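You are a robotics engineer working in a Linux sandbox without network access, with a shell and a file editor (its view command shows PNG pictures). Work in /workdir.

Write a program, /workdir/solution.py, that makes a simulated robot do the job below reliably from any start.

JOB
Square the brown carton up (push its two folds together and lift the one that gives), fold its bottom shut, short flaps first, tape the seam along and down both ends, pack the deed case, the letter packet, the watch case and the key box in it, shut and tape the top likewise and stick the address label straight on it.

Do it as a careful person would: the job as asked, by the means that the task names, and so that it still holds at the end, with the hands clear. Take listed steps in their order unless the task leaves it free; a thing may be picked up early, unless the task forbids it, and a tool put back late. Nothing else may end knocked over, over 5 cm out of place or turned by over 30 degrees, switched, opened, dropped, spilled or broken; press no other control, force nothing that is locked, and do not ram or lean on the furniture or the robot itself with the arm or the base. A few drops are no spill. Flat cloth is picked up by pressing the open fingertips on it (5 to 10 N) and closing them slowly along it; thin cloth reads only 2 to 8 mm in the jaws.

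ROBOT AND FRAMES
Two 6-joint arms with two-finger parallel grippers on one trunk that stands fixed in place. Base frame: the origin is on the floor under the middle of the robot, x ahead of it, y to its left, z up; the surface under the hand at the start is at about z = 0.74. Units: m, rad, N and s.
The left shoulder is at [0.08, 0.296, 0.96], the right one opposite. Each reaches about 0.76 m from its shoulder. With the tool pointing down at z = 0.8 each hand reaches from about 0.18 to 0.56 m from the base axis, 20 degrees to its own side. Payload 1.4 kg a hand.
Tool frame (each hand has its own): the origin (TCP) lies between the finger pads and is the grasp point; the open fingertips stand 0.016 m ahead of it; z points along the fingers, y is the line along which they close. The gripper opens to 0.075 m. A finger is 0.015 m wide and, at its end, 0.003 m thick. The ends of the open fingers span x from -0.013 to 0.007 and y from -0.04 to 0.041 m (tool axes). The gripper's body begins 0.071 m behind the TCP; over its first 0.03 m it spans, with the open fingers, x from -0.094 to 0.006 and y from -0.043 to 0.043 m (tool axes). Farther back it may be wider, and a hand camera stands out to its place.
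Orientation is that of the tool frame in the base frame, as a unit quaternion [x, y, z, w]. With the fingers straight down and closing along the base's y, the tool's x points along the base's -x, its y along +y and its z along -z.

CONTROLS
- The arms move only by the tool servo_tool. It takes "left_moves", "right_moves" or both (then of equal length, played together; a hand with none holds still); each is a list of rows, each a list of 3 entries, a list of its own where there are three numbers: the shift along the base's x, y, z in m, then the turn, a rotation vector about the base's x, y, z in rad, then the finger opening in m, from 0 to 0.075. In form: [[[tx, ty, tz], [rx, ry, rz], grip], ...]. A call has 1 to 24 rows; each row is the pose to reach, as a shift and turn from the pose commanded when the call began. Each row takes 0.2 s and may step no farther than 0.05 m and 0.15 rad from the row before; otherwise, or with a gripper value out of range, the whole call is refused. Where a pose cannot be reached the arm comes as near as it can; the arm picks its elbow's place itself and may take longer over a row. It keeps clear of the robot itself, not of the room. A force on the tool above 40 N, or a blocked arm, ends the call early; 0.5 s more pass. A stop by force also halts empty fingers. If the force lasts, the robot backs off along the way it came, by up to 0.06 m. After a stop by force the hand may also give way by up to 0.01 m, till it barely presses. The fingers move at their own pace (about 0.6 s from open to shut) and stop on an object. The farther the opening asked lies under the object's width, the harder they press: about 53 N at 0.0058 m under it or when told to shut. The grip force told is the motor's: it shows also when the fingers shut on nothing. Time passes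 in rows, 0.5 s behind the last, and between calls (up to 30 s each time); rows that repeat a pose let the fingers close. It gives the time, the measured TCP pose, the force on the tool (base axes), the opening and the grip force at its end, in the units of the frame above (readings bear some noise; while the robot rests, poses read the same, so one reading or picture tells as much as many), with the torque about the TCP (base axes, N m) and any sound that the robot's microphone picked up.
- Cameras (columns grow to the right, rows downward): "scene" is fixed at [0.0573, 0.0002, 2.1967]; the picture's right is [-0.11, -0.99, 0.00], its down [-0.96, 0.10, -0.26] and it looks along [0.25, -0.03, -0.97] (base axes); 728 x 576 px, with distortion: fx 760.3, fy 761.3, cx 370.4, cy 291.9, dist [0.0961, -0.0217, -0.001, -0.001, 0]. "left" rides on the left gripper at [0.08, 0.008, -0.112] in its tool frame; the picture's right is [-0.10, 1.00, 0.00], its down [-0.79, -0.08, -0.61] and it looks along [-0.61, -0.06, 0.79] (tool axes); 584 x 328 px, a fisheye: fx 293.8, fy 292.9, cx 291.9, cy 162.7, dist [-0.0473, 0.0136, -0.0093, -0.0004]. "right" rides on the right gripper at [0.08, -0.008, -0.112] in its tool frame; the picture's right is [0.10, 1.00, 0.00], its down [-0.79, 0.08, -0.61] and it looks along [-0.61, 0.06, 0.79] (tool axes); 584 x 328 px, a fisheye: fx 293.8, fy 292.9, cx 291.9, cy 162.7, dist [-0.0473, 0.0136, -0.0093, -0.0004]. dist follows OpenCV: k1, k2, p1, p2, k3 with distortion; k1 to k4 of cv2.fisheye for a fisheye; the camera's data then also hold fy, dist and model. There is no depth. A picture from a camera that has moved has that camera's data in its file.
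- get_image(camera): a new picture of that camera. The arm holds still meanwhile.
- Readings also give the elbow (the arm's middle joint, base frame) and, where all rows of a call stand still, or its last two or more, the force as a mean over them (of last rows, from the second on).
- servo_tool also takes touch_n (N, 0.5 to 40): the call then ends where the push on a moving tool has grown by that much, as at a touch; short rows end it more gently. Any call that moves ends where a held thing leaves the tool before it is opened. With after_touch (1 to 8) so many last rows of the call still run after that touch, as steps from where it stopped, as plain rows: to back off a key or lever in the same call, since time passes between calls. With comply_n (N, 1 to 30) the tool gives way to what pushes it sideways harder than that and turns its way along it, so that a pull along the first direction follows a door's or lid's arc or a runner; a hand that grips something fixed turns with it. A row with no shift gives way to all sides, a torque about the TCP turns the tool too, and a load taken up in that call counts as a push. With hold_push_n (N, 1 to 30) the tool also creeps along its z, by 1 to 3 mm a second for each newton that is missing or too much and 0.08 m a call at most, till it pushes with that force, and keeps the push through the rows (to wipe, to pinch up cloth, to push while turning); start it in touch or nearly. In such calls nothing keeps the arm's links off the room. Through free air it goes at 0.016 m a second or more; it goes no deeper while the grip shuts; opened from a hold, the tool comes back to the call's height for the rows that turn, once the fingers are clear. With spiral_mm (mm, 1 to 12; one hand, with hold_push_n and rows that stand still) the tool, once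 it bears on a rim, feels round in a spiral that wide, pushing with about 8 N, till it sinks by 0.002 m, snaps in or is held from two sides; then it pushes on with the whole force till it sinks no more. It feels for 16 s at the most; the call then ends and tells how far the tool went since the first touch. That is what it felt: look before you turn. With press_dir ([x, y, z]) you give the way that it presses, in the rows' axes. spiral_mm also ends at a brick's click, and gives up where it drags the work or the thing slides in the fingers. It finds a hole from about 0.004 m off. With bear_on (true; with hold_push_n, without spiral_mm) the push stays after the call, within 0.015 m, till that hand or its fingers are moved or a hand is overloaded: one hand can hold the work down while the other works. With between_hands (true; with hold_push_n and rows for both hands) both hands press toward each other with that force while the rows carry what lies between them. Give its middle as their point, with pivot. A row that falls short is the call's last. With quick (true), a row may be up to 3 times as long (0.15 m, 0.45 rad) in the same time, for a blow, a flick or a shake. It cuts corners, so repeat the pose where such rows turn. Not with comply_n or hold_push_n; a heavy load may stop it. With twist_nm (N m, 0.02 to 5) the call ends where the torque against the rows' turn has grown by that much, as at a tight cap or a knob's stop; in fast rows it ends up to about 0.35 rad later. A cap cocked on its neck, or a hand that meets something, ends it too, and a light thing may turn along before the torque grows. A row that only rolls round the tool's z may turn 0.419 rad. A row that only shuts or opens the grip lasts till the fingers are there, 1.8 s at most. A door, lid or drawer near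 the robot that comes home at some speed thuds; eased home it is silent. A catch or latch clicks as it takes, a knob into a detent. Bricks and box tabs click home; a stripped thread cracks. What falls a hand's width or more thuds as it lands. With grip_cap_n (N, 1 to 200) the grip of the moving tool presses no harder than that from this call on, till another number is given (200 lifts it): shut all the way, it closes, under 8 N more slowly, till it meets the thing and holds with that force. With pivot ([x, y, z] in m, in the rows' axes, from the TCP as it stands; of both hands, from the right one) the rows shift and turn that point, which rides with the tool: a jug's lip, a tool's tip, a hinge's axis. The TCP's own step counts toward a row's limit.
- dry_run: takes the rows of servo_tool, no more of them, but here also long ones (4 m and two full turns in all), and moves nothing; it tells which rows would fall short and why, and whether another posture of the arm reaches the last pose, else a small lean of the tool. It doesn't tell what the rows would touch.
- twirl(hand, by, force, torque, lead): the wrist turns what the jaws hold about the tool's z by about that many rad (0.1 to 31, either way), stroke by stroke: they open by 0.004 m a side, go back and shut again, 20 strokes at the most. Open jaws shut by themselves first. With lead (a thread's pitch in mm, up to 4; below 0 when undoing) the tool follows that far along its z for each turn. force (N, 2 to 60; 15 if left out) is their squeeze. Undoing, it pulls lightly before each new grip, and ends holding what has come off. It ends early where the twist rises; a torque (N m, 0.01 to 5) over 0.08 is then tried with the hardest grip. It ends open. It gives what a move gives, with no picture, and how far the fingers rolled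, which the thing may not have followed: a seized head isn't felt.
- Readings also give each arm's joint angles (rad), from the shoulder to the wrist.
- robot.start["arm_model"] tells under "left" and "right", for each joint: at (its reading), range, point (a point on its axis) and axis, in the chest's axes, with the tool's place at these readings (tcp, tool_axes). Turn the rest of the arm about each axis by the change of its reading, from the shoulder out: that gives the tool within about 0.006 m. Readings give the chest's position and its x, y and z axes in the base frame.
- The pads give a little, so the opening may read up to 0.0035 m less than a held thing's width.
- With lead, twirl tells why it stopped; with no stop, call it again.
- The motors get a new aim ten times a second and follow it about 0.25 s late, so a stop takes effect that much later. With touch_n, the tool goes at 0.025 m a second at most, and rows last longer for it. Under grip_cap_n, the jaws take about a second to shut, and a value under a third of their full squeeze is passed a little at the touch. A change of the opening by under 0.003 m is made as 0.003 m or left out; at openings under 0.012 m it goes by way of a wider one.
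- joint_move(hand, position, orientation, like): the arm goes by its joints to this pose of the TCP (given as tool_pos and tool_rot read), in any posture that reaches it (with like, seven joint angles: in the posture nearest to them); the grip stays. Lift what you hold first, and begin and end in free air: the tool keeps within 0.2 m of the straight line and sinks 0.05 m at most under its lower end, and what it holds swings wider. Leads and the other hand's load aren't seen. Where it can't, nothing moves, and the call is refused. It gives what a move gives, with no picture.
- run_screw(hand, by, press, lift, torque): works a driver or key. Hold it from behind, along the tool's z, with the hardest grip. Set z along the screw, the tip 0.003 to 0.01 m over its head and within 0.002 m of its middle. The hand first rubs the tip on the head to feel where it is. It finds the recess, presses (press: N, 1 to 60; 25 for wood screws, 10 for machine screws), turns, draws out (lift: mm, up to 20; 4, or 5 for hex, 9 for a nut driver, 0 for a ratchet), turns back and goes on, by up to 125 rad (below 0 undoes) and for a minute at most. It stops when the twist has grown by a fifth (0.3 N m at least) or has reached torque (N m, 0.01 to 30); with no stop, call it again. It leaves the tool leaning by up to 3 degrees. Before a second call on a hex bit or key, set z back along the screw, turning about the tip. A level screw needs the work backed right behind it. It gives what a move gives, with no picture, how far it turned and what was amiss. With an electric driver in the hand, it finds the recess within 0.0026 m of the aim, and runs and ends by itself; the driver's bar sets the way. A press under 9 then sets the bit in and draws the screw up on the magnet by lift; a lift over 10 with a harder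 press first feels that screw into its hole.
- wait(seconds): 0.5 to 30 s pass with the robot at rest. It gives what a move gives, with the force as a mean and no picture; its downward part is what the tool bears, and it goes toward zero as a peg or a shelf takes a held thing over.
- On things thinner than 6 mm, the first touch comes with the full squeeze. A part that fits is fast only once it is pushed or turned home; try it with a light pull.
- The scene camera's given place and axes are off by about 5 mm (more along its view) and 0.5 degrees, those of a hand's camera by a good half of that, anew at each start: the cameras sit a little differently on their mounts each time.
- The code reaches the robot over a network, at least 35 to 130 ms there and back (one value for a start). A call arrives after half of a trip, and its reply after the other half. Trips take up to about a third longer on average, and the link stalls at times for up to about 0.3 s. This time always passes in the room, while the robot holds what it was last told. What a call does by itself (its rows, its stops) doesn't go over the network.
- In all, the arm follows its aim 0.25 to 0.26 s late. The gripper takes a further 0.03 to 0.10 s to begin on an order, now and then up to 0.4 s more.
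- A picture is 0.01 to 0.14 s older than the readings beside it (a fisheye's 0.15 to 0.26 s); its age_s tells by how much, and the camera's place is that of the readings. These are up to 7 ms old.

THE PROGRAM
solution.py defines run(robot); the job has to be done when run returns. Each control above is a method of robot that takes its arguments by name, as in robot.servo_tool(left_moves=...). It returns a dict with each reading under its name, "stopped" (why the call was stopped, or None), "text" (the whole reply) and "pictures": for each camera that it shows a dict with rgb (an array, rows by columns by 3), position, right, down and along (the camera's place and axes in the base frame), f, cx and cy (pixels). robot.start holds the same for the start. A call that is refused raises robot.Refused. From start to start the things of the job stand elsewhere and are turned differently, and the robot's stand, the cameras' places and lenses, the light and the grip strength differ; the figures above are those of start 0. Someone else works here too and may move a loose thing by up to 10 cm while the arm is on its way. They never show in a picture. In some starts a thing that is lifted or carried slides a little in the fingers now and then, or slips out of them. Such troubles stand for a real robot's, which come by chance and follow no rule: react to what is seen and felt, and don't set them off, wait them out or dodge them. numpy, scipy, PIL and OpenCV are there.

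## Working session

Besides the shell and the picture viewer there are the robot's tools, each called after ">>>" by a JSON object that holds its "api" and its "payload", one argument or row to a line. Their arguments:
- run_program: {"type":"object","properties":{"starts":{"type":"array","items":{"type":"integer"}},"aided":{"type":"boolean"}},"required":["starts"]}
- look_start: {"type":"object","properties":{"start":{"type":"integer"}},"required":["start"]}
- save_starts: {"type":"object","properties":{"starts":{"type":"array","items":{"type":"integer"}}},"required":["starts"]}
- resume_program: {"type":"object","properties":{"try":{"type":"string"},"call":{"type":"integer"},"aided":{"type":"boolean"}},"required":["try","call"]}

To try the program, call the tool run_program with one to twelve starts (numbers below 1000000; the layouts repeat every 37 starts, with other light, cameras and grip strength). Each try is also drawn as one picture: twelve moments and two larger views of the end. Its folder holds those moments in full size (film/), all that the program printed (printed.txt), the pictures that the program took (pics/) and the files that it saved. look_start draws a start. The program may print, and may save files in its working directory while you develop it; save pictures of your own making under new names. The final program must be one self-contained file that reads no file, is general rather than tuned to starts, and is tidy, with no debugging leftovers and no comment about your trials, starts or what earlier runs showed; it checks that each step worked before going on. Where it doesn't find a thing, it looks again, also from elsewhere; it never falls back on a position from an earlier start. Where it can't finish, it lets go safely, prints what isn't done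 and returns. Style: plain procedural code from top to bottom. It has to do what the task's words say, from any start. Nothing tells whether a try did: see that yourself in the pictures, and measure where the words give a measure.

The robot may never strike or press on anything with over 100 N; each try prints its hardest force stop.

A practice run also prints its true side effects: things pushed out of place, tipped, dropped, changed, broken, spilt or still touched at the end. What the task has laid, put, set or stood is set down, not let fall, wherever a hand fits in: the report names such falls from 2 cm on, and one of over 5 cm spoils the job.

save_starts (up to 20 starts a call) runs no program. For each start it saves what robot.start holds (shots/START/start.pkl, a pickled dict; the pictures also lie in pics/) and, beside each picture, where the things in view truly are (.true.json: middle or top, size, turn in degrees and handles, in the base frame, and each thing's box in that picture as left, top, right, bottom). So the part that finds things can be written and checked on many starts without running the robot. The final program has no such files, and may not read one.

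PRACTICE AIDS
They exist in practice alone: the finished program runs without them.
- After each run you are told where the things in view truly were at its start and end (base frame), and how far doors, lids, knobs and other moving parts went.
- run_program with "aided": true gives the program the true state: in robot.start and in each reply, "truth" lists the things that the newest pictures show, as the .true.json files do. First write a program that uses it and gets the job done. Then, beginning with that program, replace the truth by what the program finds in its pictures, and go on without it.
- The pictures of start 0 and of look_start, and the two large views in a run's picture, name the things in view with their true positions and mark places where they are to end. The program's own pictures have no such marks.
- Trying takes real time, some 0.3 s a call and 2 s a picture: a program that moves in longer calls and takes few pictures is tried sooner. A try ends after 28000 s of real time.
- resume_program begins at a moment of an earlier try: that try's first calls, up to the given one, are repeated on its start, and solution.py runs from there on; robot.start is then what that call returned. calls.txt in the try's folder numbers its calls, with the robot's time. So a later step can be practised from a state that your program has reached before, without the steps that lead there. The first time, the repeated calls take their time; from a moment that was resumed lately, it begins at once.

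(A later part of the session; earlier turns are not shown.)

```bash
cd /workdir && cat dev/src/c_see.py dev/src/d_things.py
```

```text
# ---------------------------------------------------------------- pictures
# Colours are (log red/green, log blue/green, log green), each less the table top's.

COLOURS = {
    "table": lambda r, b, v: (np.hypot(r, b) < 0.08) & (v > -1.1),
    "card": lambda r, b, v: (r > 0.24) & (r < 0.62) & (b < -0.15) & (b > -0.52) & (b < 0.25 - r),
    "tape": lambda r, b, v: (r > 0.36) & (r < 0.95) & (b < -0.52),
    "red": lambda r, b, v: (r > 0.72) & (b < -0.06) & (b > -0.35),
    "wine": lambda r, b, v: (r > 0.6) & (b > -0.06) & (b < 0.11),
    "pink": lambda r, b, v: (r > 0.36) & (b > 0.06) & (b > 0.3 * r - 0.07) & (b < 0.7 * r) & (v > -0.6),
    "blue": lambda r, b, v: (b > 0.28) & (r < 0.25) & (r > -0.15) & (v < -0.2),
    "green": lambda r, b, v: (r < -0.04) & (b < -0.1) & (r + b < -0.2),
    "white": lambda r, b, v: (r > 0.13) & (r < 0.36) & (abs(b) < 0.14) & (v > 0.15),
    "dark": lambda r, b, v: (r > 0.1) & (r < 0.3) & (b > -0.05) & (b < 0.2) & (v < -0.25),
}


def pixel_rays(picture):
    """The direction of every pixel in the camera's axes."""
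    rows, columns = np.indices(picture["rgb"].shape[:2])
    x, y = (columns - picture["cx"]) / picture["f"], (rows - picture["cy"]) / picture["fy"]
    k = picture["dist"]
    if picture["model"] == "fisheye":
        angle = radius = np.hypot(x, y) + 1e-9
        for _ in range(10):
            angle = radius / np.polyval([*k[3::-1], 1], angle ** 2)
        return np.dstack([np.sin(angle) * x / radius, np.sin(angle) * y / radius, np.cos(angle)])
    a, b = x, y
    for _ in range(10):
        r2 = a * a + b * b
        scale = np.polyval([k[4], k[1], k[0], 1], r2)
        a, b = ((x - 2 * k[2] * a * b - k[3] * (r2 + 2 * a * a)) / scale,
                (y - k[2] * (r2 + 2 * b * b) - 2 * k[3] * a * b) / scale)
    return unit(np.dstack([a, b, np.ones_like(a)]))


def camera_pose(view, errors=None):
    """Where a picture was truly taken from, given the errors of the arm and of the camera's mount."""
    place, axes = view["given"]
    if view["camera"] == "scene":
        mount = STATE.get("scene mount", np.zeros(6)) if errors is None else errors
        return place + mount[:3], rot(mount[3:]) @ axes
    arm = ARM[view["camera"]]
    offset, shift, mount = (arm["offset"], arm["shift"], arm["mount"]) if errors is None else np.split(errors, [6, 9])
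    read, true = view["tool"], chain(view["camera"], view["joints"] + offset)
    return (true[0] + shift + true[1] @ (read[1].T @ (place - read[0]) + mount[:3]),
            true[1] @ rot(mount[3:]) @ read[1].T @ axes)


def on_level(view, rays, height):
    """Where rays meet a level plane; far away if they don't."""
    place, axes = camera_pose(view)
    rays = rays @ axes.T
    return place + rays * ((height - place[2]) / np.minimum(rays[..., 2:], -1e-3))


def view_of(camera, picture):
    if ("rays", camera) not in STATE:
        STATE["rays", camera] = pixel_rays(picture)
    view = {"camera": camera, "rays": STATE["rays", camera], "f": picture["f"],
            "given": (np.array(picture["position"], float),
                      np.column_stack([picture[name] for name in ("right", "down", "along")]))}
    if camera in HANDS:
        view.update(joints=read_joints(camera), tool=chain(camera, read_joints(camera))[:2])
    logs = np.log(cv2.GaussianBlur(picture["rgb"].astype(np.float32), (0, 0), 0.7) + 6)
    colour = np.dstack([logs[..., 0] - logs[..., 1], logs[..., 2] - logs[..., 1], logs[..., 1]])
    ground = on_level(view, view["rays"][::3, ::3], TABLE)
    sample = colour[::3, ::3][(abs(ground[..., 0] - 0.5) < 0.2) & (abs(ground[..., 1]) < 0.65)]
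    sample = sample[sample[:, 2] > 3.8]
    known = STATE["table"].get(camera)
    if known is None:
        known = np.median(sample[abs(sample[:, 0] - np.percentile(sample[:, 0], 10)) < 0.05], axis=0)
    sample = sample[np.hypot(*(sample[:, :2] - known[:2]).T) < 0.06]
    if len(sample) > 400:
        known = np.r_[np.median(sample[:, :2], axis=0), np.percentile(sample[:, 2], 65)]
    STATE["table"][camera] = known
    view["colour"] = colour - known.astype(np.float32)
    return view


def look(camera):
    return view_of(camera, STATE["robot"].get_image(camera=camera)["pictures"][camera])


def mask_of(view, *names):
    return np.any([COLOURS[name](*view["colour"].transpose(2, 0, 1)) for name in names], axis=0)


def grown(mask, pixels):
    kernel = cv2.getStructuringElement(cv2.MORPH_ELLIPSE, (2 * abs(pixels) + 1,) * 2)
    return (cv2.dilate if pixels > 0 else cv2.erode)(mask.astype(np.uint8), kernel) > 0


def through(view, middle, axes, half):
    """Which rays pass through a rectangle."""
    place, turn = camera_pose(view)
    eye, rays = (place - middle) @ axes, view["rays"] @ (turn.T @ axes)
    length = -eye[2] / (rays[..., 2:] + 1e-9)
    return (abs(eye[:2] + rays[..., :2] * length) < half).all(-1) & (length[..., 0] > 0)


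def share_of(view, colour, *rectangle):
    """How much of the bare or covered card in a rectangle has a colour."""
    inside = through(view, *rectangle)
    return mask_of(view, colour)[inside].sum() / max(mask_of(view, colour, "card")[inside].sum(), 0.3 * inside.sum(), 1)


def within_table(points):
    """How far points lie inside the table's edges."""
    low, high = STATE["table edges"]
    return np.minimum(points[..., :2] - low, high - points[..., :2]).min(-1)


def blobs(view, mask, height, join=2, overhang=0.01):
    """The patches of a mask that lie over the table, largest first: (area, points at that height, mask)."""
    ground = on_level(view, view["rays"], height)
    mask = mask & (within_table(ground) > -overhang)
    area = abs(np.cross(np.gradient(ground, axis=0), np.gradient(ground, axis=1))[..., 2])
    count, labels = cv2.connectedComponents(grown(mask, join).astype(np.uint8))
    areas = np.bincount(labels[mask], area[mask], count)
    patches = [(areas[i], mask & (labels == i)) for i in np.argsort(-areas)[:6] if i and areas[i] > 5e-5]
    return [(size, ground[patch], patch) for size, patch in patches]


def outline(view, inside, outside=None, level=0.13, measure=None):
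    """Rays along the border between two masks, placed between the pixels by the colour's change."""
    outside = mask_of(view, "table") if outside is None else outside
    measure = (np.hypot(view["colour"][..., 0], view["colour"][..., 1]) if measure is None else measure) - level
    border = grown(inside, 3) & grown(outside, 3)
    found = []
    for down, right in ((1, 0), (0, 1)):
        height, width = border.shape[0] - down, border.shape[1] - right
        a, b = measure[:height, :width], measure[down:, right:]
        at = border[:height, :width] & border[down:, right:] & (a * b < 0)
        share = (a[at] / (a[at] - b[at]))[:, None]
        found.append(view["rays"][:height, :width][at] * (1 - share) + view["rays"][down:, right:][at] * share)
    found = unit(np.vstack(found))
    return found[::len(found) // 500 + 1]


def rim_edges(rays, corners):
    """For each ray, the two corners (in camera axes) of the nearest edge of a convex body's outline."""
    first, second = np.nonzero(~np.eye(len(corners), dtype=bool))
    normals = unit(np.cross(corners[first], corners[second]) + 1e-15)
    rim = np.flatnonzero((normals @ corners.T).max(1) < 1e-9)
    nearest = rim[(rays @ normals[rim].T).argmax(1)]
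    return first[nearest], second[nearest]


def fit_outlines(outlines, model, start, spread, tolerances=(16, 8, 4, 2, 1.2, 1.2)):
    """Adjusts numbers till convex bodies match outlines (view, rays). model(numbers) gives for each outline
    the camera's pose and the body's corners. Returns the numbers, each outline's misses in pixels
    and how unsure each number is."""
    def seen(numbers):
        return [(corners - pose[0]) @ pose[1] for pose, corners in model(numbers)]

    def misses(numbers, edges):
        return [view["f"] * (rays * unit(np.cross(corners[i], corners[j]))).sum(1)
                for (view, rays), corners, (i, j) in zip(outlines, seen(numbers), edges)]

    numbers, spread = np.array(start, float), np.asarray(spread, float)
    for tolerance in np.repeat(tolerances, 2):
        edges = [rim_edges(rays, corners) for (_, rays), corners in zip(outlines, seen(numbers))]
        miss = np.concatenate(misses(numbers, edges))
        slopes = np.column_stack([(np.concatenate(misses(numbers + 1e-5 * e, edges)) - miss) * 1e5
                                  for e in np.eye(len(numbers))])
        weighted = slopes.T * (0.1 / (tolerance ** 2 + miss ** 2) / (1 + (miss / tolerance / 2) ** 2))
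        doubt = np.linalg.inv(weighted @ slopes + np.diag(spread ** -2))
        numbers = numbers - doubt @ (weighted @ miss + (numbers - start) / spread ** 2)
    edges = [rim_edges(rays, corners) for (_, rays), corners in zip(outlines, seen(numbers))]
    return numbers, misses(numbers, edges), np.sqrt(doubt.diagonal())


def placed(corners, spot):
    """A body's corners when it stands on the table at a spot (x, y, turn)."""
    return corners @ yawed(spot[2]).T + [spot[0], spot[1], TABLE]


def fit_on_table(outlines, bodies, starts, spread=(0.05, 0.05, 0.6)):
    """The best spot of a thing, one body an outline, and the share of the outlines that it explains."""
    cameras = [camera_pose(view) for view, _ in outlines]
    fits = [fit_outlines(outlines, lambda spot: [(c, placed(b, spot)) for c, b in zip(cameras, bodies)], start, spread)
            for start in starts]
    return max(((spot, (abs(np.concatenate(miss)) < 1.5).mean()) for spot, miss, _ in fits), key=lambda fit: fit[1])


def viewing_pose(hand, eyes, target, twist=0.0, raised=0.2):
    """A free pose with the hand's camera at one of the eyes and the target clear of the fingers, or None."""
    s = SIDE[hand]
    mount = axes_from([-0.61, -0.06 * s, 0.79], np.array([-0.1 * s, 1, 0]))
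    beside = balls_now(other_hand(hand))
    for eye in np.array(eyes, float):
        choices = []
        for roll in np.arange(0, 2 * np.pi, 0.15):
            axes = axes_from(target - eye, unit([0.3, 0.5, 0.1])) @ yawed(roll) @ rot([-raised, 0, 0]) @ mount.T
            pose = (eye - axes @ [0.08, 0.008 * s, -0.112], axes)
            if reach_margin(hand, pose) > 0.12:
                choices.append((abs(joints_for(hand, pose)[5] - twist), roll, pose))
        for _, _, pose in sorted(choices):
            if gaps(hand, pose, beside, opening=OPEN).min() > 0.025:
                return pose
    return None


def look_from(hand, eyes, target, **options):
    pose = viewing_pose(hand, eyes, np.asarray(target, float), **options)
    if pose is None:
        return None
    travel({hand: pose})
    pause()
    return look(hand)


# ---------------------------------------------------------------- the things on the table

def both_ends(points):
    return np.array([(s * x, y, z) for s in (-1, 1) for x, y, z in points])


def lying(angle):
    """The corners of the carton that lies on its front wall, its end walls risen by an angle.
    x runs along the tube from that wall's middle, y toward the left fold."""
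    over, up, card = 0.16 * np.cos(angle), 0.16 * np.sin(angle), 0.004 * np.sin(angle)
    return both_ends([(0.13, 0.118 + card, 0.0003), (0.13, 0.118 + card, 0.0069),
                      (0.13, 0.12 + card - over, 0.0071 + up), (0.13, -0.117 - card - over, 0.0071 + up),
                      (0.13, -0.117 - card - over, 0.0005 + up), (0.13, -0.12 - card, 0.0003)])


# The flat carton's flaps differ in length, so each side also has a finer shape of its own.
FLAT = lying(0.035)
FLAT_LEFT = both_ends([(0.1306, 0.1184, 0.0003), (0.1306, 0.1184, 0.0033), (0.1264, 0.1184, 0.0069),
                       (0.1306, -0.3, 0.0003), (0.1306, -0.3, 0.0033), (0.1264, -0.3, 0.0222)])
FLAT_RIGHT = both_ends([(0.1306, -0.2772, 0.0127), (0.1306, -0.2772, 0.0095), (0.1264, -0.2772, 0.0061),
                        (0.1306, 0.2, 0.0127), (0.1306, 0.2, 0.0095), (0.1264, 0.2, -0.0114)])
GOODS = {"deed case": ((0.16, 0.036, 0.036), "wine"), "letter packet": ((0.112, 0.054, 0.024), "pink"),
         "watch case": ((0.075, 0.052, 0.032), "blue"), "key box": ((0.07, 0.045, 0.026), "green")}
FEEDER = np.array([0.12, 0.118, 0.075])


def standing(size):
    return box_corners(np.array(size) / 2) + [0, 0, size[2] / 2]


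LABEL = np.array([0.114, 0.076])
ROLL = np.array([(0.033 + 0.055 * np.cos(a), 0.007 + 0.055 * np.sin(a), z)
                 for a in np.arange(20) * np.pi / 10 for z in (0.008, 0.057)])
HANDLE = standing([0.128, 0.022, 0.03]) + [-0.088, -0.017, 0.014]
# How the tape gun can rest: its roll about the handle, the rise of its nose, and the height of the handle's root.
LIES = {"flat": (0, 0, 0.029), "upturned": (np.pi, 0.08, 0.022),
        "on its back": (-np.pi / 2, 0.3, 0.054), "on its belly": (np.pi / 2, 0.11, 0.023)}


def box_round(body, spot):
    return placed((body.max(0) + body.min(0)) / 2, spot), yawed(spot[2]), np.ptp(body, axis=0) / 2


def note(name, spot, *bodies):
    """Remembers where a thing stands, and the boxes round its bodies that the arms keep off."""
    THINGS[name] = {"spot": np.array(spot, float), "body": bodies[0],
                    "boxes": [box_round(body, spot) for body in bodies]}


def spot_of(name):
    return THINGS[name]["spot"].copy()


def rectangle_round(points):
    """Middle, direction of the long side, length and width of the least rectangle round points."""
    (x, y), (a, b), degrees = cv2.minAreaRect((points[:, :2] * 1000).astype(np.float32))
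    turn = wrap(np.radians(degrees + (a < b) * 90), np.pi)
    return np.array([x / 1000, y / 1000, turn]), max(a, b) / 1000, min(a, b) / 1000


def flat_outline(view):
    patches = blobs(view, grown(mask_of(view, "card"), -1), TABLE + 0.01, join=4)
    if not patches or patches[0][0] < 0.01:
        return None, np.zeros((0, 3))
    return patches[0][1], outline(view, grown(patches[0][2], 1), level=0.2)


def find_lying_carton(view):
    """Notes the carton that is not yet squared, and tells by what angle its end walls have risen."""
    points, rays = flat_outline(view)
    if len(rays) < 80:
        raise Trouble("the carton is not to be found")
    (x, y, turn), _, _ = rectangle_round(points)
    starts = [[*(yawed(t) @ [0, 0.08, 0] + [x, y, 0])[:2], t] for t in (wrap(turn + np.pi / 2, np.pi), 0.0)]
    fits = {angle: fit_on_table([(view, rays)], [lying(angle)], starts) for angle in (0.035, 0.2, 0.35, 0.5, 0.65)}
    angle = max(fits, key=lambda angle: fits[angle][1] + 0.1 * (angle < 0.1))
    if fits[angle][1] < 0.45:
        raise Trouble("the carton is not to be made out")
    note("carton", fits[angle][0], lying(angle))
    return angle


def tube(height, angle=np.pi / 2):
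    """The corners of the upright carton whose end walls stand at an angle to its long walls."""
    return standing([0.166, 0.246, height]) @ [[np.sin(angle), -np.cos(angle), 0], Y, Z]


def near(view, rays, point, radius):
    """Which rays pass within a radius of a point."""
    place, axes = camera_pose(view)
    way = (point - place) @ axes
< truncated lines 307-348 >
... raise Trouble("the carton is not to be seen as it should stand")
    return found


def expect_carton():
    """Makes sure that the carton has not been moved while the hands came to it."""
    before = THINGS["carton"]
    find_carton(before["body"])
    if apart(spot_of("carton"), before["spot"]) > 0.018:
        raise Trouble("the carton has been moved")
    THINGS["carton"] = before


def top_of(height):
    """The middle and the axes of the upright carton at a height."""
    spot = THINGS["carton"]["spot"]
    return placed(height * Z, spot), yawed(wrap(spot[2], np.pi))


def good_outline(view, name):
    """The outline of one of the goods in a view, with guesses at its spot, since an end may be out of sight."""
    size, colour = GOODS[name]
    own, join = mask_of(view, colour), 6 if view["camera"] in HANDS else 3
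    for _, points, patch in blobs(view, own & grown(grown(own, -1), 3), TABLE + size[2], join):
        spot, length, width = rectangle_round(points)
        if 0.55 * size[0] < length < size[0] + 0.07 and 0.6 * size[2] < width < size[1] + 0.06:
            if colour == "pink":
                patch = ~grown(mask_of(view, "table"), 2) & near(view, view["rays"], points.mean(0), 0.065)
            unseen = (size[0] - length) / 2 * yawed(spot[2]) @ X
            guesses = [spot + turn * Z for turn in (0, 0.8, 1.57, -0.8)] + [spot + unseen, spot - unseen]
            return (view, outline(view, grown(patch, 1), level=0.1 if colour == "pink" else 0.14)), guesses
    return None


def find_good(name, views):
    """Notes one of the goods that lies flat or, after a fall, on its side or end."""
    found = [seen for seen in (good_outline(view, name) for view in views) if seen and len(seen[0][1]) > 30]
    if not found:
        return False
    starts, fits = found[0][1], []
    for order in ([0, 1, 2], [0, 2, 1], [1, 2, 0]):
        body = standing(np.array(GOODS[name][0])[order])
        spot, share = fit_on_table([seen for seen, _ in found], [body] * len(found), starts, (0.02, 0.02, 0.6))
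        fits.append((share - 0.2 * (np.ptp(body[:, 2]) != size_of(name)[2]), spot, body))
    share, spot, body = max(fits, key=lambda fit: fit[0])
    STATE["fit"] = share
    if share < (0.42 if name == "letter packet" else 0.5 if views[0]["camera"] in HANDS else 0.6):
        return False
    note(name, spot, body)
    STATE["size", name] = np.ptp(body, axis=0)
    return True


def size_of(name):
    """Length, width and height of one of the goods as it was last seen to rest."""
    return STATE.get(("size", name), GOODS[name][0])


def as_it_lies(points, lie=None):
    """Points of the gun when it rests in a given way, or else as it was last seen to."""
    roll, rise, height = LIES[lie or STATE["gun's lie"]]
    return (points - [-0.05, -0.017, 0.029]) @ (rot(-rise * Y) @ rot(roll * X)).T + [-0.05, -0.017, height]


def note_gun(spot):
    note("gun", spot, *map(as_it_lies, (ROLL, HANDLE, standing([0.07, 0.05, 0.058]) + [0.12, -0.037, 0])))


def gun_outlines(view):
    """The outlines of the tape gun's roll and handle in a view, with the middles of its hub and its handle, and
    whether most of the hub is hidden, as it is unless the gun lies flat."""
    red, tape = grown(mask_of(view, "red"), -1), mask_of(view, "tape")
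    hubs = [blob for blob in blobs(view, red, TABLE + 0.055, join=1)
            if tape[grown(blob[2], 7) & ~grown(blob[2], 4)].mean() > 0.25]
    hidden = all(area < 0.0016 for area, _, _ in hubs)
    for _, points, _ in hubs + hidden * blobs(view, grown(tape, -1), TABLE + 0.08):
        hub = points.mean(0)
        beside = near(view, view["rays"], hub, 0.21) & ~near(view, view["rays"], hub, 0.04)
        for _, grip, patch in blobs(view, red & beside, TABLE + 0.045, join=3, overhang=0.2):
            if 0.08 < np.linalg.norm(hub - grip.mean(0)) < 0.17:
                roll = grown(tape, -1) & near(view, view["rays"], hub - 0.022 * Z, 0.07)
                redness, blueness, light = cv2.split(view["colour"])
                behind = (redness < 0.45) & (blueness > -0.25) & (light > -0.7)
                return [(view, outline(view, grown(roll, 1), behind, 0.38, -blueness)),
                        (view, outline(view, grown(patch, 1), behind, 0.58, redness))], hub, grip.mean(0), hidden
    return None


def find_gun(views):
    found = [seen for seen in map(gun_outlines, views) if seen and min(len(rays) for _, rays in seen[0]) > 15]
    if not found:
        return False
    outlines, (_, hub, grip, hidden), fits = [one for seen in found for one in seen[0]], found[0], []
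    view = outlines[0][0]
    bare = view["rays"][mask_of(view, "table") & near(view, view["rays"], hub, 0.12)]
    for lie in LIES if hidden else {"flat", STATE["gun's lie"]}:
        bodies = [as_it_lies(body, lie) for body in (ROLL, HANDLE)]
        starts = []
        for aside in (0, -0.02, 0.02)[:1 + 2 * hidden]:
            middle = bodies[0].mean(0) + aside * Y
            turn = np.arctan2(*(hub - grip)[1::-1]) - np.arctan2(*(middle - bodies[1].mean(0))[1::-1])
            starts.append(np.r_[(hub - yawed(turn) @ middle)[:2], turn])
        spot, share = fit_on_table(outlines, bodies * len(found), starts, (0.02, 0.02, 0.2))
        covered = np.mean([near(view, bare, point, 0.002).any()
                           for point in placed(0.85 * bodies[0] + 0.15 * bodies[0].mean(0), spot)])
        fits.append((share - hidden * covered - 0.05 * (lie != STATE["gun's lie"]), lie, spot))
    share, lie, spot = max(fits)
    STATE["fit"] = share
    if share < (0.45 if hidden else 0.4):
        return False
    STATE["gun's lie"] = lie
    note_gun(spot)
    return True


def label_outline(view):
    pale = (view["colour"][..., 2] > 0.15) & (view["colour"][..., 0] > 0.1) & (abs(view["colour"][..., 1]) < 0.17)
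    dark, thin = mask_of(view, "dark"), 7 if view["camera"] in HANDS else 1
    broad = grown(grown(grown(pale, 3), -3 - thin), thin + 1)
    for _, points, patch in blobs(view, pale & broad & grown(grown(pale, -1), 2), TABLE + FEEDER[2], join=2):
        spot, length, width = rectangle_round(points)
        hull = cv2.convexHull(cv2.findNonZero(patch.astype(np.uint8)))
        whole = cv2.fillConvexPoly(np.zeros(patch.shape, np.uint8), hull, 1) > 0
        around = grown(whole, 5) & ~grown(whole, 2)
        if abs(length - LABEL[0]) < 0.02 and abs(width - LABEL[1]) < 0.015 and dark[around].mean() > 0.25:
            light = np.where(grown(whole, -1), 9, np.exp(view["colour"][..., 2]))
            level = (np.percentile(np.exp(view["colour"][patch, 2]), 75)
                     + np.where(grown(dark, 3), np.median(light[dark]), 1)) / 2
            return (view, outline(view, whole, ~whole, level, np.minimum(light, 2 * level))), spot
    return None


def find_label(views):
    body = standing([*LABEL, 0.0002]) + FEEDER * Z
    for seen, spot in filter(None, map(label_outline, views)):
        camera, spread = camera_pose(seen[0]), (0.02, 0.02, 0.2, 0.015 if seen[0]["camera"] in HANDS else 0.001)
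        spot, (miss,), _ = fit_outlines([seen], lambda spot: [(camera, placed(body + spot[3] * Z, spot))],
                                        [*spot, 0], spread)
        STATE["fit"] = (abs(miss) < 1.5).mean()
        if (abs(miss) < 1.5).mean() > 0.6:
            note("feeder", spot[:3], standing(FEEDER) + 0.026 * X, body)
            return True
    return False


def find(name, views):
    return find_good(name, views) if name in GOODS else {"gun": find_gun, "feeder": find_label}[name](views)


def locate(name, free=HANDS):
    """Looks for a thing from above, then with the free hands out of the way, then through their cameras."""
    if STATE.pop("seen from close", None) == name:
        return
    if find(name, [look("scene")]):
        if not any(hidden_by(hand, ARM[hand]["aim"], placed(THINGS[name]["body"], spot_of(name))) for hand in free):
            return
    park(free)
    if find(name, [look("scene")]):
        return
    places = [(x, y * SIDE[hand]) for hand in free
              for x, y in ((0.3, 0.5), (0.45, 0.55), (0.65, 0.4), (0.65, 0.15), (0.35, 0.25))]
    if name in THINGS:
        places.sort(key=lambda place: -place[1] * spot_of(name)[1])
        places.insert(0, placed(-0.05 * X * (name == "gun"), spot_of(name))[:2])
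    for x, y in places:
        hand, target = HANDS[int(y < 0)], np.array([x, y, TABLE])
        view = hand in free and look_from(hand, [(out, y, 1.07) for out in (0.8 * x, 0.4, 0.33)], target, raised=0.05)
        if view and find(name, [view]):
            return
    raise Trouble("the %s is not to be found" % name)


def expect(hand, name):
    """Has a close look at a thing, notes it anew and makes sure that it has not been moved.
    What cannot be made out from here has to be found from above at the same spot once more."""
    pause()
    before, lie = spot_of(name), STATE["gun's lie"]
    close = find(name, [look(hand)])
    if not close and not find(name, [look("scene")]) and apart(STATE.pop("missed at", 0), before) > 0.01:
        STATE["missed at"] = before
        raise Trouble("the %s is gone" % name)
    spot = THINGS[name]["spot"]
    spot[2] = before[2] + wrap(spot[2] - before[2], 2 * np.pi if name == "gun" else np.pi)
    if apart(spot, before) > 0.025 or lie != STATE["gun's lie"]:
        STATE["seen from close"] = close and name
        raise Trouble("the %s has been moved" % name)


def find_table(view):
    ground = on_level(view, view["rays"][grown(mask_of(view, "table"), -3)], TABLE)
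    ground = ground[within_table(ground) > 0, :2]
    STATE["table edges"] = np.percentile(ground, [0.2, 99.8], axis=0) + [[-0.008], [0.008]]
    corners = view["rays"][[0, 0, -1, -1], [0, -1, -1, 0]] @ camera_pose(view)[1].T
    STATE["scene's sides"] = unit(np.cross(corners, np.roll(corners, -1, axis=0)))


def within_sight(points):
    """How far some points stay inside what the scene camera takes in."""
    return ((points - STATE["scene eye"]) @ STATE["scene's sides"].T).min()


def find_poster(view):
    """Notes the board with the instructions, which leans back from its foot."""
    behind = on_level(view, view["rays"], TABLE)[..., 0] > 0.5
    for area, points, _ in blobs(view, grown(mask_of(view, "white"), -1) & behind, TABLE, join=1)[:1]:
        if area > 0.03:
            ys = np.linspace(*np.percentile(points[:, 1], [0.5, 99.5]), 40)
            xs = np.array([points[abs(points[:, 1] - y) < 0.006, 0].min(initial=2) for y in ys])
            slope, x = siegelslopes(xs, ys)
            y = np.percentile(ys[abs(xs - x - slope * ys) < 0.008], [0, 100]).mean()
            foot = np.array([x + slope * y, y, -np.arctan(slope)])
            axes = yawed(foot[2]) @ rot(0.6 * Y)
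            board = placed(0 * Z, foot) + axes @ [0.025, 0, 0.15], axes, np.array([0.03, 0.23, 0.17])
            THINGS["poster"] = {"spot": foot, "boxes": [board]}


def mount_by_fingers(views):
    """How far a hand's camera sits off its given place, by where the open fingertips show in all its views."""
    corners = np.array([[0.0048, -0.0387, 0.016], [0.0048, 0.0387, 0.016]])
    light = np.max([view["colour"][..., 2] for view in views], axis=0)
    tool, (place, axes) = views[0]["tool"], views[0]["given"]
    eye, rays = (place - tool[0]) @ tool[1], views[0]["rays"] @ (axes.T @ tool[1])
    points, seen = eye + rays * (TIP[2] - eye[2]) / np.maximum(rays[..., 2:], 0.01), []
    for corner in corners:
        window = (abs(points - corner) < 0.018).all(-1)
        finger = points[window & (light < np.percentile(light[window], 60) - 0.3)]
        if len(finger) < 20:
            raise Trouble("the fingers do not show")
        seen.append(finger[finger[:, 0] > finger[:, 0].max() - 0.0012].mean(0))
    return corners.mean(0) - eye - (np.mean(seen, axis=0) - eye) * np.ptp(corners[:, 1]) / (seen[1] - seen[0])[1]


def calibrate():
    """Learns the errors of the joints' readings and of the cameras' mounts from views of the flat carton."""
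    set_opening(HANDS, OPEN)
    park()
    find_lying_carton(look("scene"))
    views = []
    for hand in HANDS:
        s = SIDE[hand]
        for eye, twist in (((0.3, 0.3, 1.05), 0), ((0.45, 0.25, 1.0), 1.2), ((0.5, 0.08, 1.0), 1.5),
                           ((0.36, 0.02, 1.0), 0), ((0.24, 0.05, 0.98), -1.3), ((0.3, 0.2, 1.12), -1.3),
                           ((0.22, 0.25, 0.98), 0)):
            middle = placed(np.array([0, -0.08, 0]), THINGS["carton"]["spot"])
            eye = np.array(eye) * [1, s, 1]
            views.append(look_from(hand, [eye, eye + 0.04 * Z, eye + [-0.04, 0.04 * s, 0.04]], middle, twist=twist * s))
        park([hand])
    views.append(look("scene"))
    outlines = [(view, flat_outline(view)[1]) for view in views if view]
    outlines = [(view, rays) for view, rays in outlines if len(rays) > 50]
    bodies = [FLAT] * len(outlines)
    parts = {"scene": slice(3, 9), "left": slice(9, 24), "right": slice(24, 39)}
    arm_spread = [0.014, 0.009, 0.009, 0.03, 0.028, 0.028] + [0.008, 0.004, 0.002] + [0.0007] * 3 + [0.004] * 3
    spread = [0.05, 0.05, 0.1] + [0.005] * 3 + [0.007] * 3 + arm_spread * 2
    start = np.r_[THINGS["carton"]["spot"], np.zeros(36)]
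    for hand in HANDS:
        own = [view for view in views if view and view["camera"] == hand]
        if len(own) < 5:
            raise Trouble("there is no room to view the carton")
        start[parts[hand]][9:12] = mount_by_fingers(own)

    def model(numbers):
        return [(camera_pose(view, numbers[parts[view["camera"]]]), placed(body, numbers))
                for (view, _), body in zip(outlines, bodies)]

    numbers = fit_outlines(outlines, model, start, spread)[0]
    sides = []
    for view, rays in outlines:
        place, axes = camera_pose(view, numbers[parts[view["camera"]]])
        ways = rays @ axes.T
        ground = place + ways * (TABLE + 0.006 - place[2]) / np.minimum(ways[:, 2:], -1e-3)
        x, y, _ = ((ground - placed(np.zeros(3), numbers)) @ yawed(numbers[2])).T
        sides += [((view, rays[side & (abs(x) > 0.06)]), body)
                  for side, body in ((y > -0.03, FLAT_LEFT), (y < -0.13, FLAT_RIGHT))]
    outlines, bodies = zip(*[side for side in sides if len(side[0][1]) > 5])
    numbers, misses, _ = fit_outlines(outlines, model, start, spread)
    good = [view["camera"] for (view, _), miss in zip(outlines, misses) if np.median(abs(miss)) < 2]
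    if min(good.count(hand) for hand in HANDS) < 8:
        raise Trouble("the views of the carton do not agree")
    STATE["scene mount"] = numbers[parts["scene"]]
    for hand in HANDS:
        ARM[hand].update(zip(("offset", "shift", "mount"), np.split(numbers[parts[hand]], [6, 9])))
        ARM[hand]["aim"] = true_pose(hand)
    note("carton", numbers[:3], FLAT)


def survey():
    park()
    view = look("scene")
    find_table(view)
    find_poster(view)
    find_lying_carton(view)
    for name in [name for name in (*GOODS, "gun", "feeder") if not find(name, [view])]:
        locate(name)
```

```bash
cd /workdir && cat dev/src/h_goods.py dev/src/j_run.py; cat dev/w.sh dev/pl.sh dev/solo.sh
```

```text
# ---------------------------------------------------------------- handling the goods
# A grip is (turned about, tilt along the thing, shift along it, twist, lean across it).
# The thing turns and leans to suit the jaws as they shut.

# Where the goods go: how far from the seam, how far to the left at least (the right short flap swings deep
# into the carton), and how high over the table.
BERTHS = {"deed case": (0.036, 0.029, 0.008), "letter packet": (-0.03, -0.006, 0.008),
          "watch case": (-0.03, -0.001, 0.032), "key box": (0.036, -0.001, 0.044)}
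# Tilts and rolls of the tool at which the fingertips find hold on a thing's top; the later ones reach farther.
DRAWING_POSTURES = [*itertools.product((0.2, 0.45, 0.6, 0.67), (0, 1.3, -1.3, 1.9, -1.9)),
                    (0.85, 1.9), (0.85, -1.9), (1.0, 1.57), (1.0, -1.57)]


def on_good(name, spot, grip, above=0.0):
    """The tool's pose on one of the goods."""
    turn, tilt, shift, twist, lean = grip
    point = placed((size_of(name)[2] - 0.017 + 0.012 * abs(lean) + above) * Z, spot) + yawed(spot[2] + turn) @ X * shift
    return tip_pose(point, yawed(spot[2] + turn + twist) @ rot(lean * X) @ rot(-tilt * Y) @ DOWN)


def plain(grip, lean=0.0):
    return (*grip[:3], 0.0, lean)


def opening_for(name, grip):
    return min(OPEN, size_of(name)[1] + 0.02 + 0.03 * abs(grip[3]) + 0.02 * abs(grip[4]))


def balls_of(name, spot):
    """Centres and radii of balls that fill a loose thing at a spot."""
    if name == "gun":
        return placed(GUN_BALLS[:, :3], spot), GUN_BALLS[:, 3]
    length, width, height = size_of(name)
    thin = min(width, height)
    points = [(x * (length - thin), y * (width - thin), thin / 2)
              for x in np.linspace(-0.5, 0.5, 4) for y in (-0.5, 0.5)]
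    return placed(np.array(points), spot), np.full(8, thin / 2)


def carry_good(hand, name, grip):
    """Tells the arm what it holds."""
    pose, (centres, radii) = on_good(name, np.zeros(3), plain(grip)), balls_of(name, np.zeros(3))
    ARM[hand]["held balls"] = np.column_stack([(centres - pose[0]) @ pose[1], radii])
    ARM[hand]["good"] = name, THINGS.pop(name)["spot"], grip


def packing_poses(hand, name, carton, grip):
    """From beside the open carton over its flaps and down to a good's place in it."""
    s, turn, (across, _, floor) = SIDE[hand], wrap(carton[2], np.pi), BERTHS[name]

    def at(x, y, above, lean):
        place = placed(np.array([x, y + s * (grip[2] - 0.022), 0]), [*carton[:2], turn])
        return on_good(name, [*place[:2], turn - s * np.pi / 2 - grip[0]], plain(grip, s * lean), above)

    lean, beside = 0.12 * np.sign(across), s * (0.2 + size_of(name)[0] / 2)
    high = next((high for high in (0.235, 0.225, 0.215) if reach_margin(hand, at(0, -0.006, high, 0.3)) > 0.15), 0.205)
    return [at(0, beside + s * 0.04, 0.1, 0), at(0, beside, 0.24, 0.3), at(0, -0.006, high, 0.3),
            at(across / 3, -0.006, 0.13, 0.1), at(across, -0.003, floor + 0.04, lean),
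            at(across, 0, floor + 0.003, lean)]


def picking_poses(name, spot, grip):
    """From where the hand's camera sees one of the goods whole, down to the grip."""
    place, axes, _ = pose = on_good(name, spot, grip)
    return [shifted(pose, axes @ [0.03, 0, -0.08] + 0.025 * Z), shifted(pose, 0.03 * (Z - axes @ Z)), pose]


def gripped_as_meant(hand, name, grip):
    """Whether the hand's camera sees no bare table where the ends of the gripped good should be."""
    length, _, height = size_of(name)
    meant, tool, view = on_good(name, np.zeros(3), plain(grip)), true_pose(hand), look(hand)
    ends = (placed(both_ends([(length / 2 - 0.016, 0, height)]), np.zeros(3)) - meant[0]) @ meant[1]
    patches = [mask_of(view, "table")[near(view, view["rays"], tool[0] + tool[1] @ end, 0.005)] for end in ends]
    STATE["fit"] = [(len(patch), int(patch.sum())) for patch in patches]
    return all(2 * patch.sum() <= len(patch) for patch in patches)


def take_good(hand, name, grip):
    park([other_hand(hand)])
    set_opening([hand], OPEN)
    travel({hand: picking_poses(name, spot_of(name), grip)[0]})
    expect(hand, name)
    poses, width = picking_poses(name, spot_of(name), grip), size_of(name)[1]
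    move({hand: poses[1:2]}, 0.02, jaws={hand: opening_for(name, grip)})
    move({hand: poses[2:]}, 0.015)
    set_opening([hand], 0, grip_cap_n=20)
    if opening_of(hand) > width + 0.003:
        pause(1.5)
    if abs(opening_of(hand) - width) > 0.005 or not gripped_as_meant(hand, name, grip):
        raise Trouble("the %s is not rightly between the fingers" % name)
    carry_good(hand, name, grip)
    move({hand: poses[1:2]}, 0.02)


def put_good(hand, name, poses, play_in_jaws=0.01):
    """Takes one of the goods down through some poses, lets go and comes back up."""
    move({hand: poses[:-1]}, 0.015)
    move({hand: poses[-1:]}, 0.008)
    set_opening([hand], min(OPEN, size_of(name)[1] + play_in_jaws), grip_cap_n=200)
    carry_nothing(hand)
    move({hand: poses[::-1]}, 0.015)


def put_on_table(hand, name, spot, grip):
    poses = [shifted(pose, 0.001 * Z) for pose in picking_poses(name, spot, grip)[1:]]
    travel({hand: poses[0]}, 0.7)
    put_good(hand, name, poses, 0.012 + 0.05 * abs(grip[4]))
    note(name, spot, standing(size_of(name)))


def lay_goods_down():
    """Puts goods that are in the hands back where they were taken from."""
    for hand in HANDS:
        if ARM[hand]["good"]:
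            put_on_table(hand, *ARM[hand]["good"])


def picking_room(name, spot, hand, grip):
    """How well a grip suits: the room that it leaves, less something for being askew."""
    poses = picking_poses(name, spot, grip)
    if joints_for(hand, shifted(poses[-1], 0.015 * yawed(heading_of(hand, spot)) @ X)) is None:
        return -1.0
    free = room(hand, poses, opening_for(name, grip), [name])
    return min(0.02, free) - np.abs(grip) @ [0, 0.003, 0.02, 0.015, 0.012]


def packing_choice(name, spot, skews=(0, 0.2, -0.2)):
    """The room, the hand and the grip of the best way from a spot into the carton."""
    choices = [(hand, (turn, 0.2, s * max(0, BERTHS[name][1] + 0.022 * s), twist, lean))
               for hand, s in SIDE.items() for turn, twist, lean in itertools.product((0, np.pi), skews, skews)]
    return max((picking_room(name, spot, *choice), *choice) for choice in choices)


def clearance(name, spot, boxes):
    return min(box_gap(*balls_of(name, spot), box) for box in boxes)


def boxes_but(*names):
    return [box for name, thing in THINGS.items() if name not in names for box in thing["boxes"]]


def behind_carton(spot):
    return spot[0] > 0.4 + 0.6 * abs(spot[1])


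def free_spots(name):
    """Spots, nearest first, where one of the goods would be out of the way; first those in reach for packing."""
    start, boxes = spot_of(name), boxes_but(name) + STATE["kept free"] + gun_areas(STATE["gun's stand"])
    spots = np.array(list(itertools.product(np.arange(0.24, 0.68, 0.025), np.arange(-0.75, 0.76, 0.025),
                                            start[2] + np.arange(-4, 5) * np.pi / 8)))
    spots = sorted(spots[within_table(spots) > 0.04], key=lambda spot: apart(spot, start))
    for (gap, in_reach), spot in itertools.product(((0.03, True), (0.016, True), (0.016, False)), spots):
        if within_table(balls_of(name, spot)[0]).min() > 0.015 and clearance(name, spot, boxes) > gap:
            if packing_choice(name, spot, [0])[0] > gap / 2 if in_reach else not behind_carton(spot):
                yield spot


def lies_flat(name):
    return size_of(name)[2] == GOODS[name][0][2]


def draw_to(hand, name, end):
    """Drags a loose thing to a spot with the fingertips on its top. Tells whether there was a way."""
    spot, body = spot_of(name), THINGS[name]["body"]
    if within_table(end) < 0.045 or clearance(name, end, boxes_but(name)) < 0.012:
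        return False
    for tilt, roll in [posture for posture in DRAWING_POSTURES if end[2] == spot[2] or not posture[1]]:
        way = dragging(hand, spot, end, np.r_[body.mean(0)[:2], body[:, 2].max()], tilt, roll)
        if room(hand, way, 0.015, [name]) > 0.005:
            drag({hand: way}, 0 if roll else 0.015)
            return True
    return False


def draw_near(name):
    """Draws one of the goods toward the nearer arm and turns it to point that way. Tells whether there was a way."""
    spot = spot_of(name)
    hand = HANDS[int(spot[1] < 0)]
    heading = heading_of(hand, spot)

    def gain(end):
        return (spot - end) @ yawed(heading) @ X + 0.07 * abs(end[2] - spot[2]) + min(0.15, within_table(end))

    strokes = itertools.product((0.1, 0.06, 0.03, 0.015), (1, 0.7, 0.4, 0), (0, 0.5, -0.5, 1, -1))
    ends = [spot - length * yawed(heading + aside) @ X - share * wrap(spot[2] - heading, np.pi) * Z
            for length, share, aside in strokes]
    park([other_hand(hand)])
    return any(draw_to(hand, name, end) for end in sorted(ends, key=gain, reverse=True))


def best_grips(name):
    """The best ways (room, hand, grip) to take one of the goods where it is."""
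    shift = 0.5 * size_of(name)[0] - 0.02
    grips = itertools.product((0, np.pi), (-0.25, 0, 0.2, 0.45, 0.7, 0.85, 1.0), (0, shift, -shift),
                              (0, 0.2, -0.2, 0.4, -0.4), (0, 0.25, -0.25))
    choices = sorted((picking_room(name, spot_of(name), hand, grip), hand, grip)
                     for grip in grips for hand in HANDS)[::-1]
    return [choice for choice in choices[:20] if choice[0] > choices[0][0] - 0.004]


def put_aside(name, least_room=0.005):
    """Carries one of the goods to a free spot and leaves it lying flat there. Tells whether there was a way."""
    lay_goods_down()
    for strokes in range(4):
        locate(name)
        choices = best_grips(name)
        if choices[0][0] > 0.007 or strokes == 3 or not draw_near(name):
            break
    for end in free_spots(name) if choices[0][0] > least_room else []:
        for (_, hand, grip), lean in itertools.product(choices, [0] if lies_flat(name) else [0.8, -0.8]):
            if picking_room(name, end, hand, plain(grip, lean)) > 0.008 - 0.01 * abs(lean):
                take_good(hand, name, grip)
                put_on_table(hand, name, end, plain(grip, lean))
                STATE["size", name] = GOODS[name][0]
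                return True
    return False


def in_carton(name):
    """Whether one of the goods shows through the carton's opening, from afar or from close above."""
    def shows(view):
        return view and share_of(view, GOODS[name][1], *top_of(ONE_END_SHUT), (0.075, 0.115)) > 0.004

    park()
    floor = top_of(0)[0]
    eyes = [floor + [x, -0.1, 0.37] for x in (-0.02, -0.05, -0.08)]
    return shows(look("scene")) or shows(look_from("right", eyes, floor))


def left_out():
    """The goods that are seen beside the open carton."""
    park()
    locate_carton(tube(ONE_END_SHUT))
    view = look("scene")
    view["colour"][through(view, *top_of(ONE_END_SHUT), (0.085, 0.125))] = 0
    view["colour"][near(view, view["rays"], placed(HANDLE.mean(0), spot_of("gun")), 0.05)] = 0
    return [name for name in BERTHS if find(name, [view])]


def pack_one(name):
    lay_goods_down()
    if apart(wrap(spot_of("carton"), np.pi), STATE["work spot"]) > 0.045:
        hold_open_carton()
        withdraw(HANDS)
    if name not in THINGS and in_carton(name):
        return
    locate(name)
    if (packing_choice(name, spot_of(name))[0] < 0.005 or not lies_flat(name)) and put_aside(name, -0.012):
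        locate(name)
    locate_carton(tube(ONE_END_SHUT))
    freedom, hand, grip = packing_choice(name, spot_of(name))
    if freedom < -0.005 or not lies_flat(name):
        raise Trouble("the %s cannot be taken as it lies" % name)
    take_good(hand, name, grip)
    poses = packing_poses(hand, name, spot_of("carton"), grip)
    travel({hand: poses[0]}, 0.7)
    expect_carton()
    move({hand: poses[1:3]})
    expect_carton()
    put_good(hand, name, poses[2:])


def pack():
    STATE["kept free"] = []
    waiting = list(BERTHS)
    for _ in range(3):
        for name in waiting:
            persist(pack_one, name, tries=7)
        waiting = persist(left_out)
        if not waiting:
            return
    raise Trouble("the %s is not in the carton" % waiting[0])


# ---------------------------------------------------------------- the job

def area(spot, x, y):
    """A low box on the table, between two x and two y about a spot."""
    return box_round(np.array([x, y, (0, 0.06)]).T, spot)


def plan_work():
    """Chooses where the carton is opened and where it is to stand, and the room that is kept free for that."""
    start, edge = spot_of("carton"), STATE["table edges"][0, 0]
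    STATE["turning x"] = min([0.455] + [0.25 + box_gap(np.array([[0.4, 0, TABLE]]), 0, thing["boxes"][0])
                                        for name, thing in THINGS.items() if name == "poster"])
    for y in np.arange(np.clip(start[1], 0, 0.08), -0.11, -0.01):
        flat = np.array([np.clip(start[0], 0.42, STATE["turning x"] - 0.005), y, 0])
        balls = arm_balls("left", folds_held(flat, 0, np.pi / 2)["left"], 0), (placed(FLAT, flat), 0.02)
        if min(box_gap(*some, box) for some in balls for box in THINGS["feeder"]["boxes"]) > 0.025:
            break
    for x, y in ((0.405, 0), (0.395, -0.015), (0.385, -0.03)):
        work = np.array([np.clip(edge + 0.09, x, 0.43 + y), y, 0])
        if min(box_gap(placed(tube(0.1), work), 0, box) for box in THINGS["feeder"]["boxes"]) > 0.04:
            break
    kept = [box_round(FLAT, spot) for spot in np.linspace(start, flat, 4)[1:]]
    kept += [area(flat, (-0.12, 0.1), (-0.39, 0.17)), area(work, (-0.14, 0.19), (-0.2, 0.2))]
    STATE.update({"opening spot": flat, "work spot": work, "kept free": kept})


def gun_stand(movable):
    """Where the gun is best laid, turned so that it can be taken in the grip for taping, if some goods can be moved."""
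    _, grip = carrying_choice(spot_of("gun"))
    loose = ["gun", "carton", *movable]

    def score(spot):
        free = min(within_table(placed(ROLL.mean(0), spot)) - 0.025, within_table(placed(ROLLER, spot)) + 0.01,
                   clearance("gun", spot, STATE["kept free"] + boxes_but("gun", *movable)) + 0.01)
        if free < 0:
            return free - 1
        free = min(0.022, free, gun_room(spot, grip, loose), gun_room(spot, gun_grip(*TAPING_GRIP), loose))
        inside = min(0.15, within_table(placed(ROLL.mean(0), spot)))
        inside += min(0, within_sight(placed(GUN_BALLS[:, :3], spot)))
        return free + 0.3 * inside - 0.012 * any(in_guns_way(name, spot) for name in movable)

    spots = itertools.product(np.arange(0.25, 0.56, 0.025), np.arange(-0.36, -0.7, -0.025), np.arange(0.4, 1.9, 0.15))
    return max(np.array(list(spots)), key=score)


def gun_areas(spot):
    """The room that the lying gun and the hand on it need."""
    return [area(spot, (-0.02, 0.155), (-0.065, 0.065)), area(spot, (-0.155, 0), (-0.06, 0.03))]


def in_guns_way(name, spot):
    return clearance(name, spot_of(name), gun_areas(spot)) < 0.012


def make_room():
    """Moves the gun, and those goods that are in the way or would be behind the carton, to the sides."""
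    plan_work()
    stand = STATE["gun's stand"] = gun_stand(GOODS)
    waiting = [name for name in GOODS if clearance(name, spot_of(name), STATE["kept free"] + gun_areas(stand)) < 0.012
               or behind_carton(spot_of(name))]
    for name in waiting * 2:
        if name in waiting and persist(put_aside, name):
            waiting.remove(name)
    if any(in_guns_way(name, stand) for name in waiting):
        STATE["gun's stand"] = gun_stand([])
    persist(move_gun, STATE["gun's stand"], tries=6)
    for name in waiting:
        persist(put_aside, name, -0.005)


def return_gun():
    """Puts the gun back where it lay at first; the carton is slid aside if it stands in the way."""
    home, start, body = STATE["gun's home"], spot_of("carton"), tube(BOTH_ENDS_SHUT)
    centres, radii = balls_of("gun", home)

    def score(spot):
        feeder = min(box_gap(placed(body * [1, t, 0.3], spot), 0, box)
                     for t in (0.5, 1) for box in THINGS["feeder"]["boxes"])
        return min(0.03, box_gap(centres, radii, box_round(body, spot)) - 0.025, feeder) - 0.02 * apart(spot, start)

    spots = [start] + [np.array([x, y, start[2]])
                       for x in (STATE["work spot"][0], max(0.36, STATE["table edges"][0, 0] + 0.09))
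                       for y in np.arange(start[1], 0.24, 0.02)]
    persist(turn_to, max(spots, key=score), BOTH_ENDS_SHUT)
    persist(move_gun, home, tries=6)


def look_round():
    persist(survey)
    persist(calibrate, tries=3)
    persist(survey)


def give_up():
    """Sets down what the hands hold and takes them out of the way, as far as that can be done."""
    for step in (lambda: withdraw(HANDS), lay_goods_down, lay_gun_down, park):
        try:
            step()
        except (Trouble, STATE["robot"].Refused) as trouble:
            print("While letting go: %s." % trouble)


def run(robot):
    begin(robot)
    steps = [("find the things", look_round),
             ("make room", make_room),
             ("square the carton up", lambda: persist(square_up, tries=6)),
             ("fold the bottom shut", lambda: shut(ONE_END_SHUT)),
             ("tape the bottom", lambda: tape_seam(ONE_END_SHUT)),
             ("turn the carton over", turn_over),
             ("pack the goods", pack),
             ("fold the top shut", shut_top),
             ("tape the top", lambda: tape_seam(BOTH_ENDS_SHUT)),
             ("stick the label on", stick_label),
             ("put the tape gun back", return_gun)]
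    for done, (_, step) in enumerate(steps):
        try:
            step()
        except (Trouble, robot.Refused) as trouble:
            give_up()
            print("Stopped because %s. Not done: %s." % (trouble, ", ".join(name for name, _ in steps[done:])))
            return
    print("The carton is packed, taped and labelled.")
#!/bin/bash
# w.sh FIRST LAST [CK] [extra python]
ck=None; [ -n "$3" ] && ck="'$3'"
cat > /workdir/solution.py <<E
import sys; sys.path.insert(0,'/workdir/dev')
from dv import *
def body():
    ${4:-pass}
    steps('$1','$2')
def run(robot): session(robot,$ck,body)
E
[ -n "$3" ] && python /workdir/dev/ck.py $3
exit 0
#!/bin/bash
cd /workdir; (python dev/plans.py "list($1)[::2]" $2 > /tmp/p1.txt 2>&1 &  python dev/plans.py "list($1)[1::2]" $2 > /tmp/p2.txt 2>&1; wait)
cat /tmp/p1.txt /tmp/p2.txt | grep -v '^   flat\|^   t ' | sed 's/, / /g;s/  */ /g;s/ 0\./ ./g;s/\[0\./[./g;s/-0\./-./g' | cut -c1-150 | awk '/^==/{s=$2;next}{print s":"$0}'
#!/bin/bash
cd /workdir; cat dev/src/*.py | grep -v '^ *STATE\["fit"\] = ' > solution.py; python -m pyflakes solution.py 2>/dev/null; python -c "import ast;ast.parse(open('solution.py').read())"; wc -l solution.py
```

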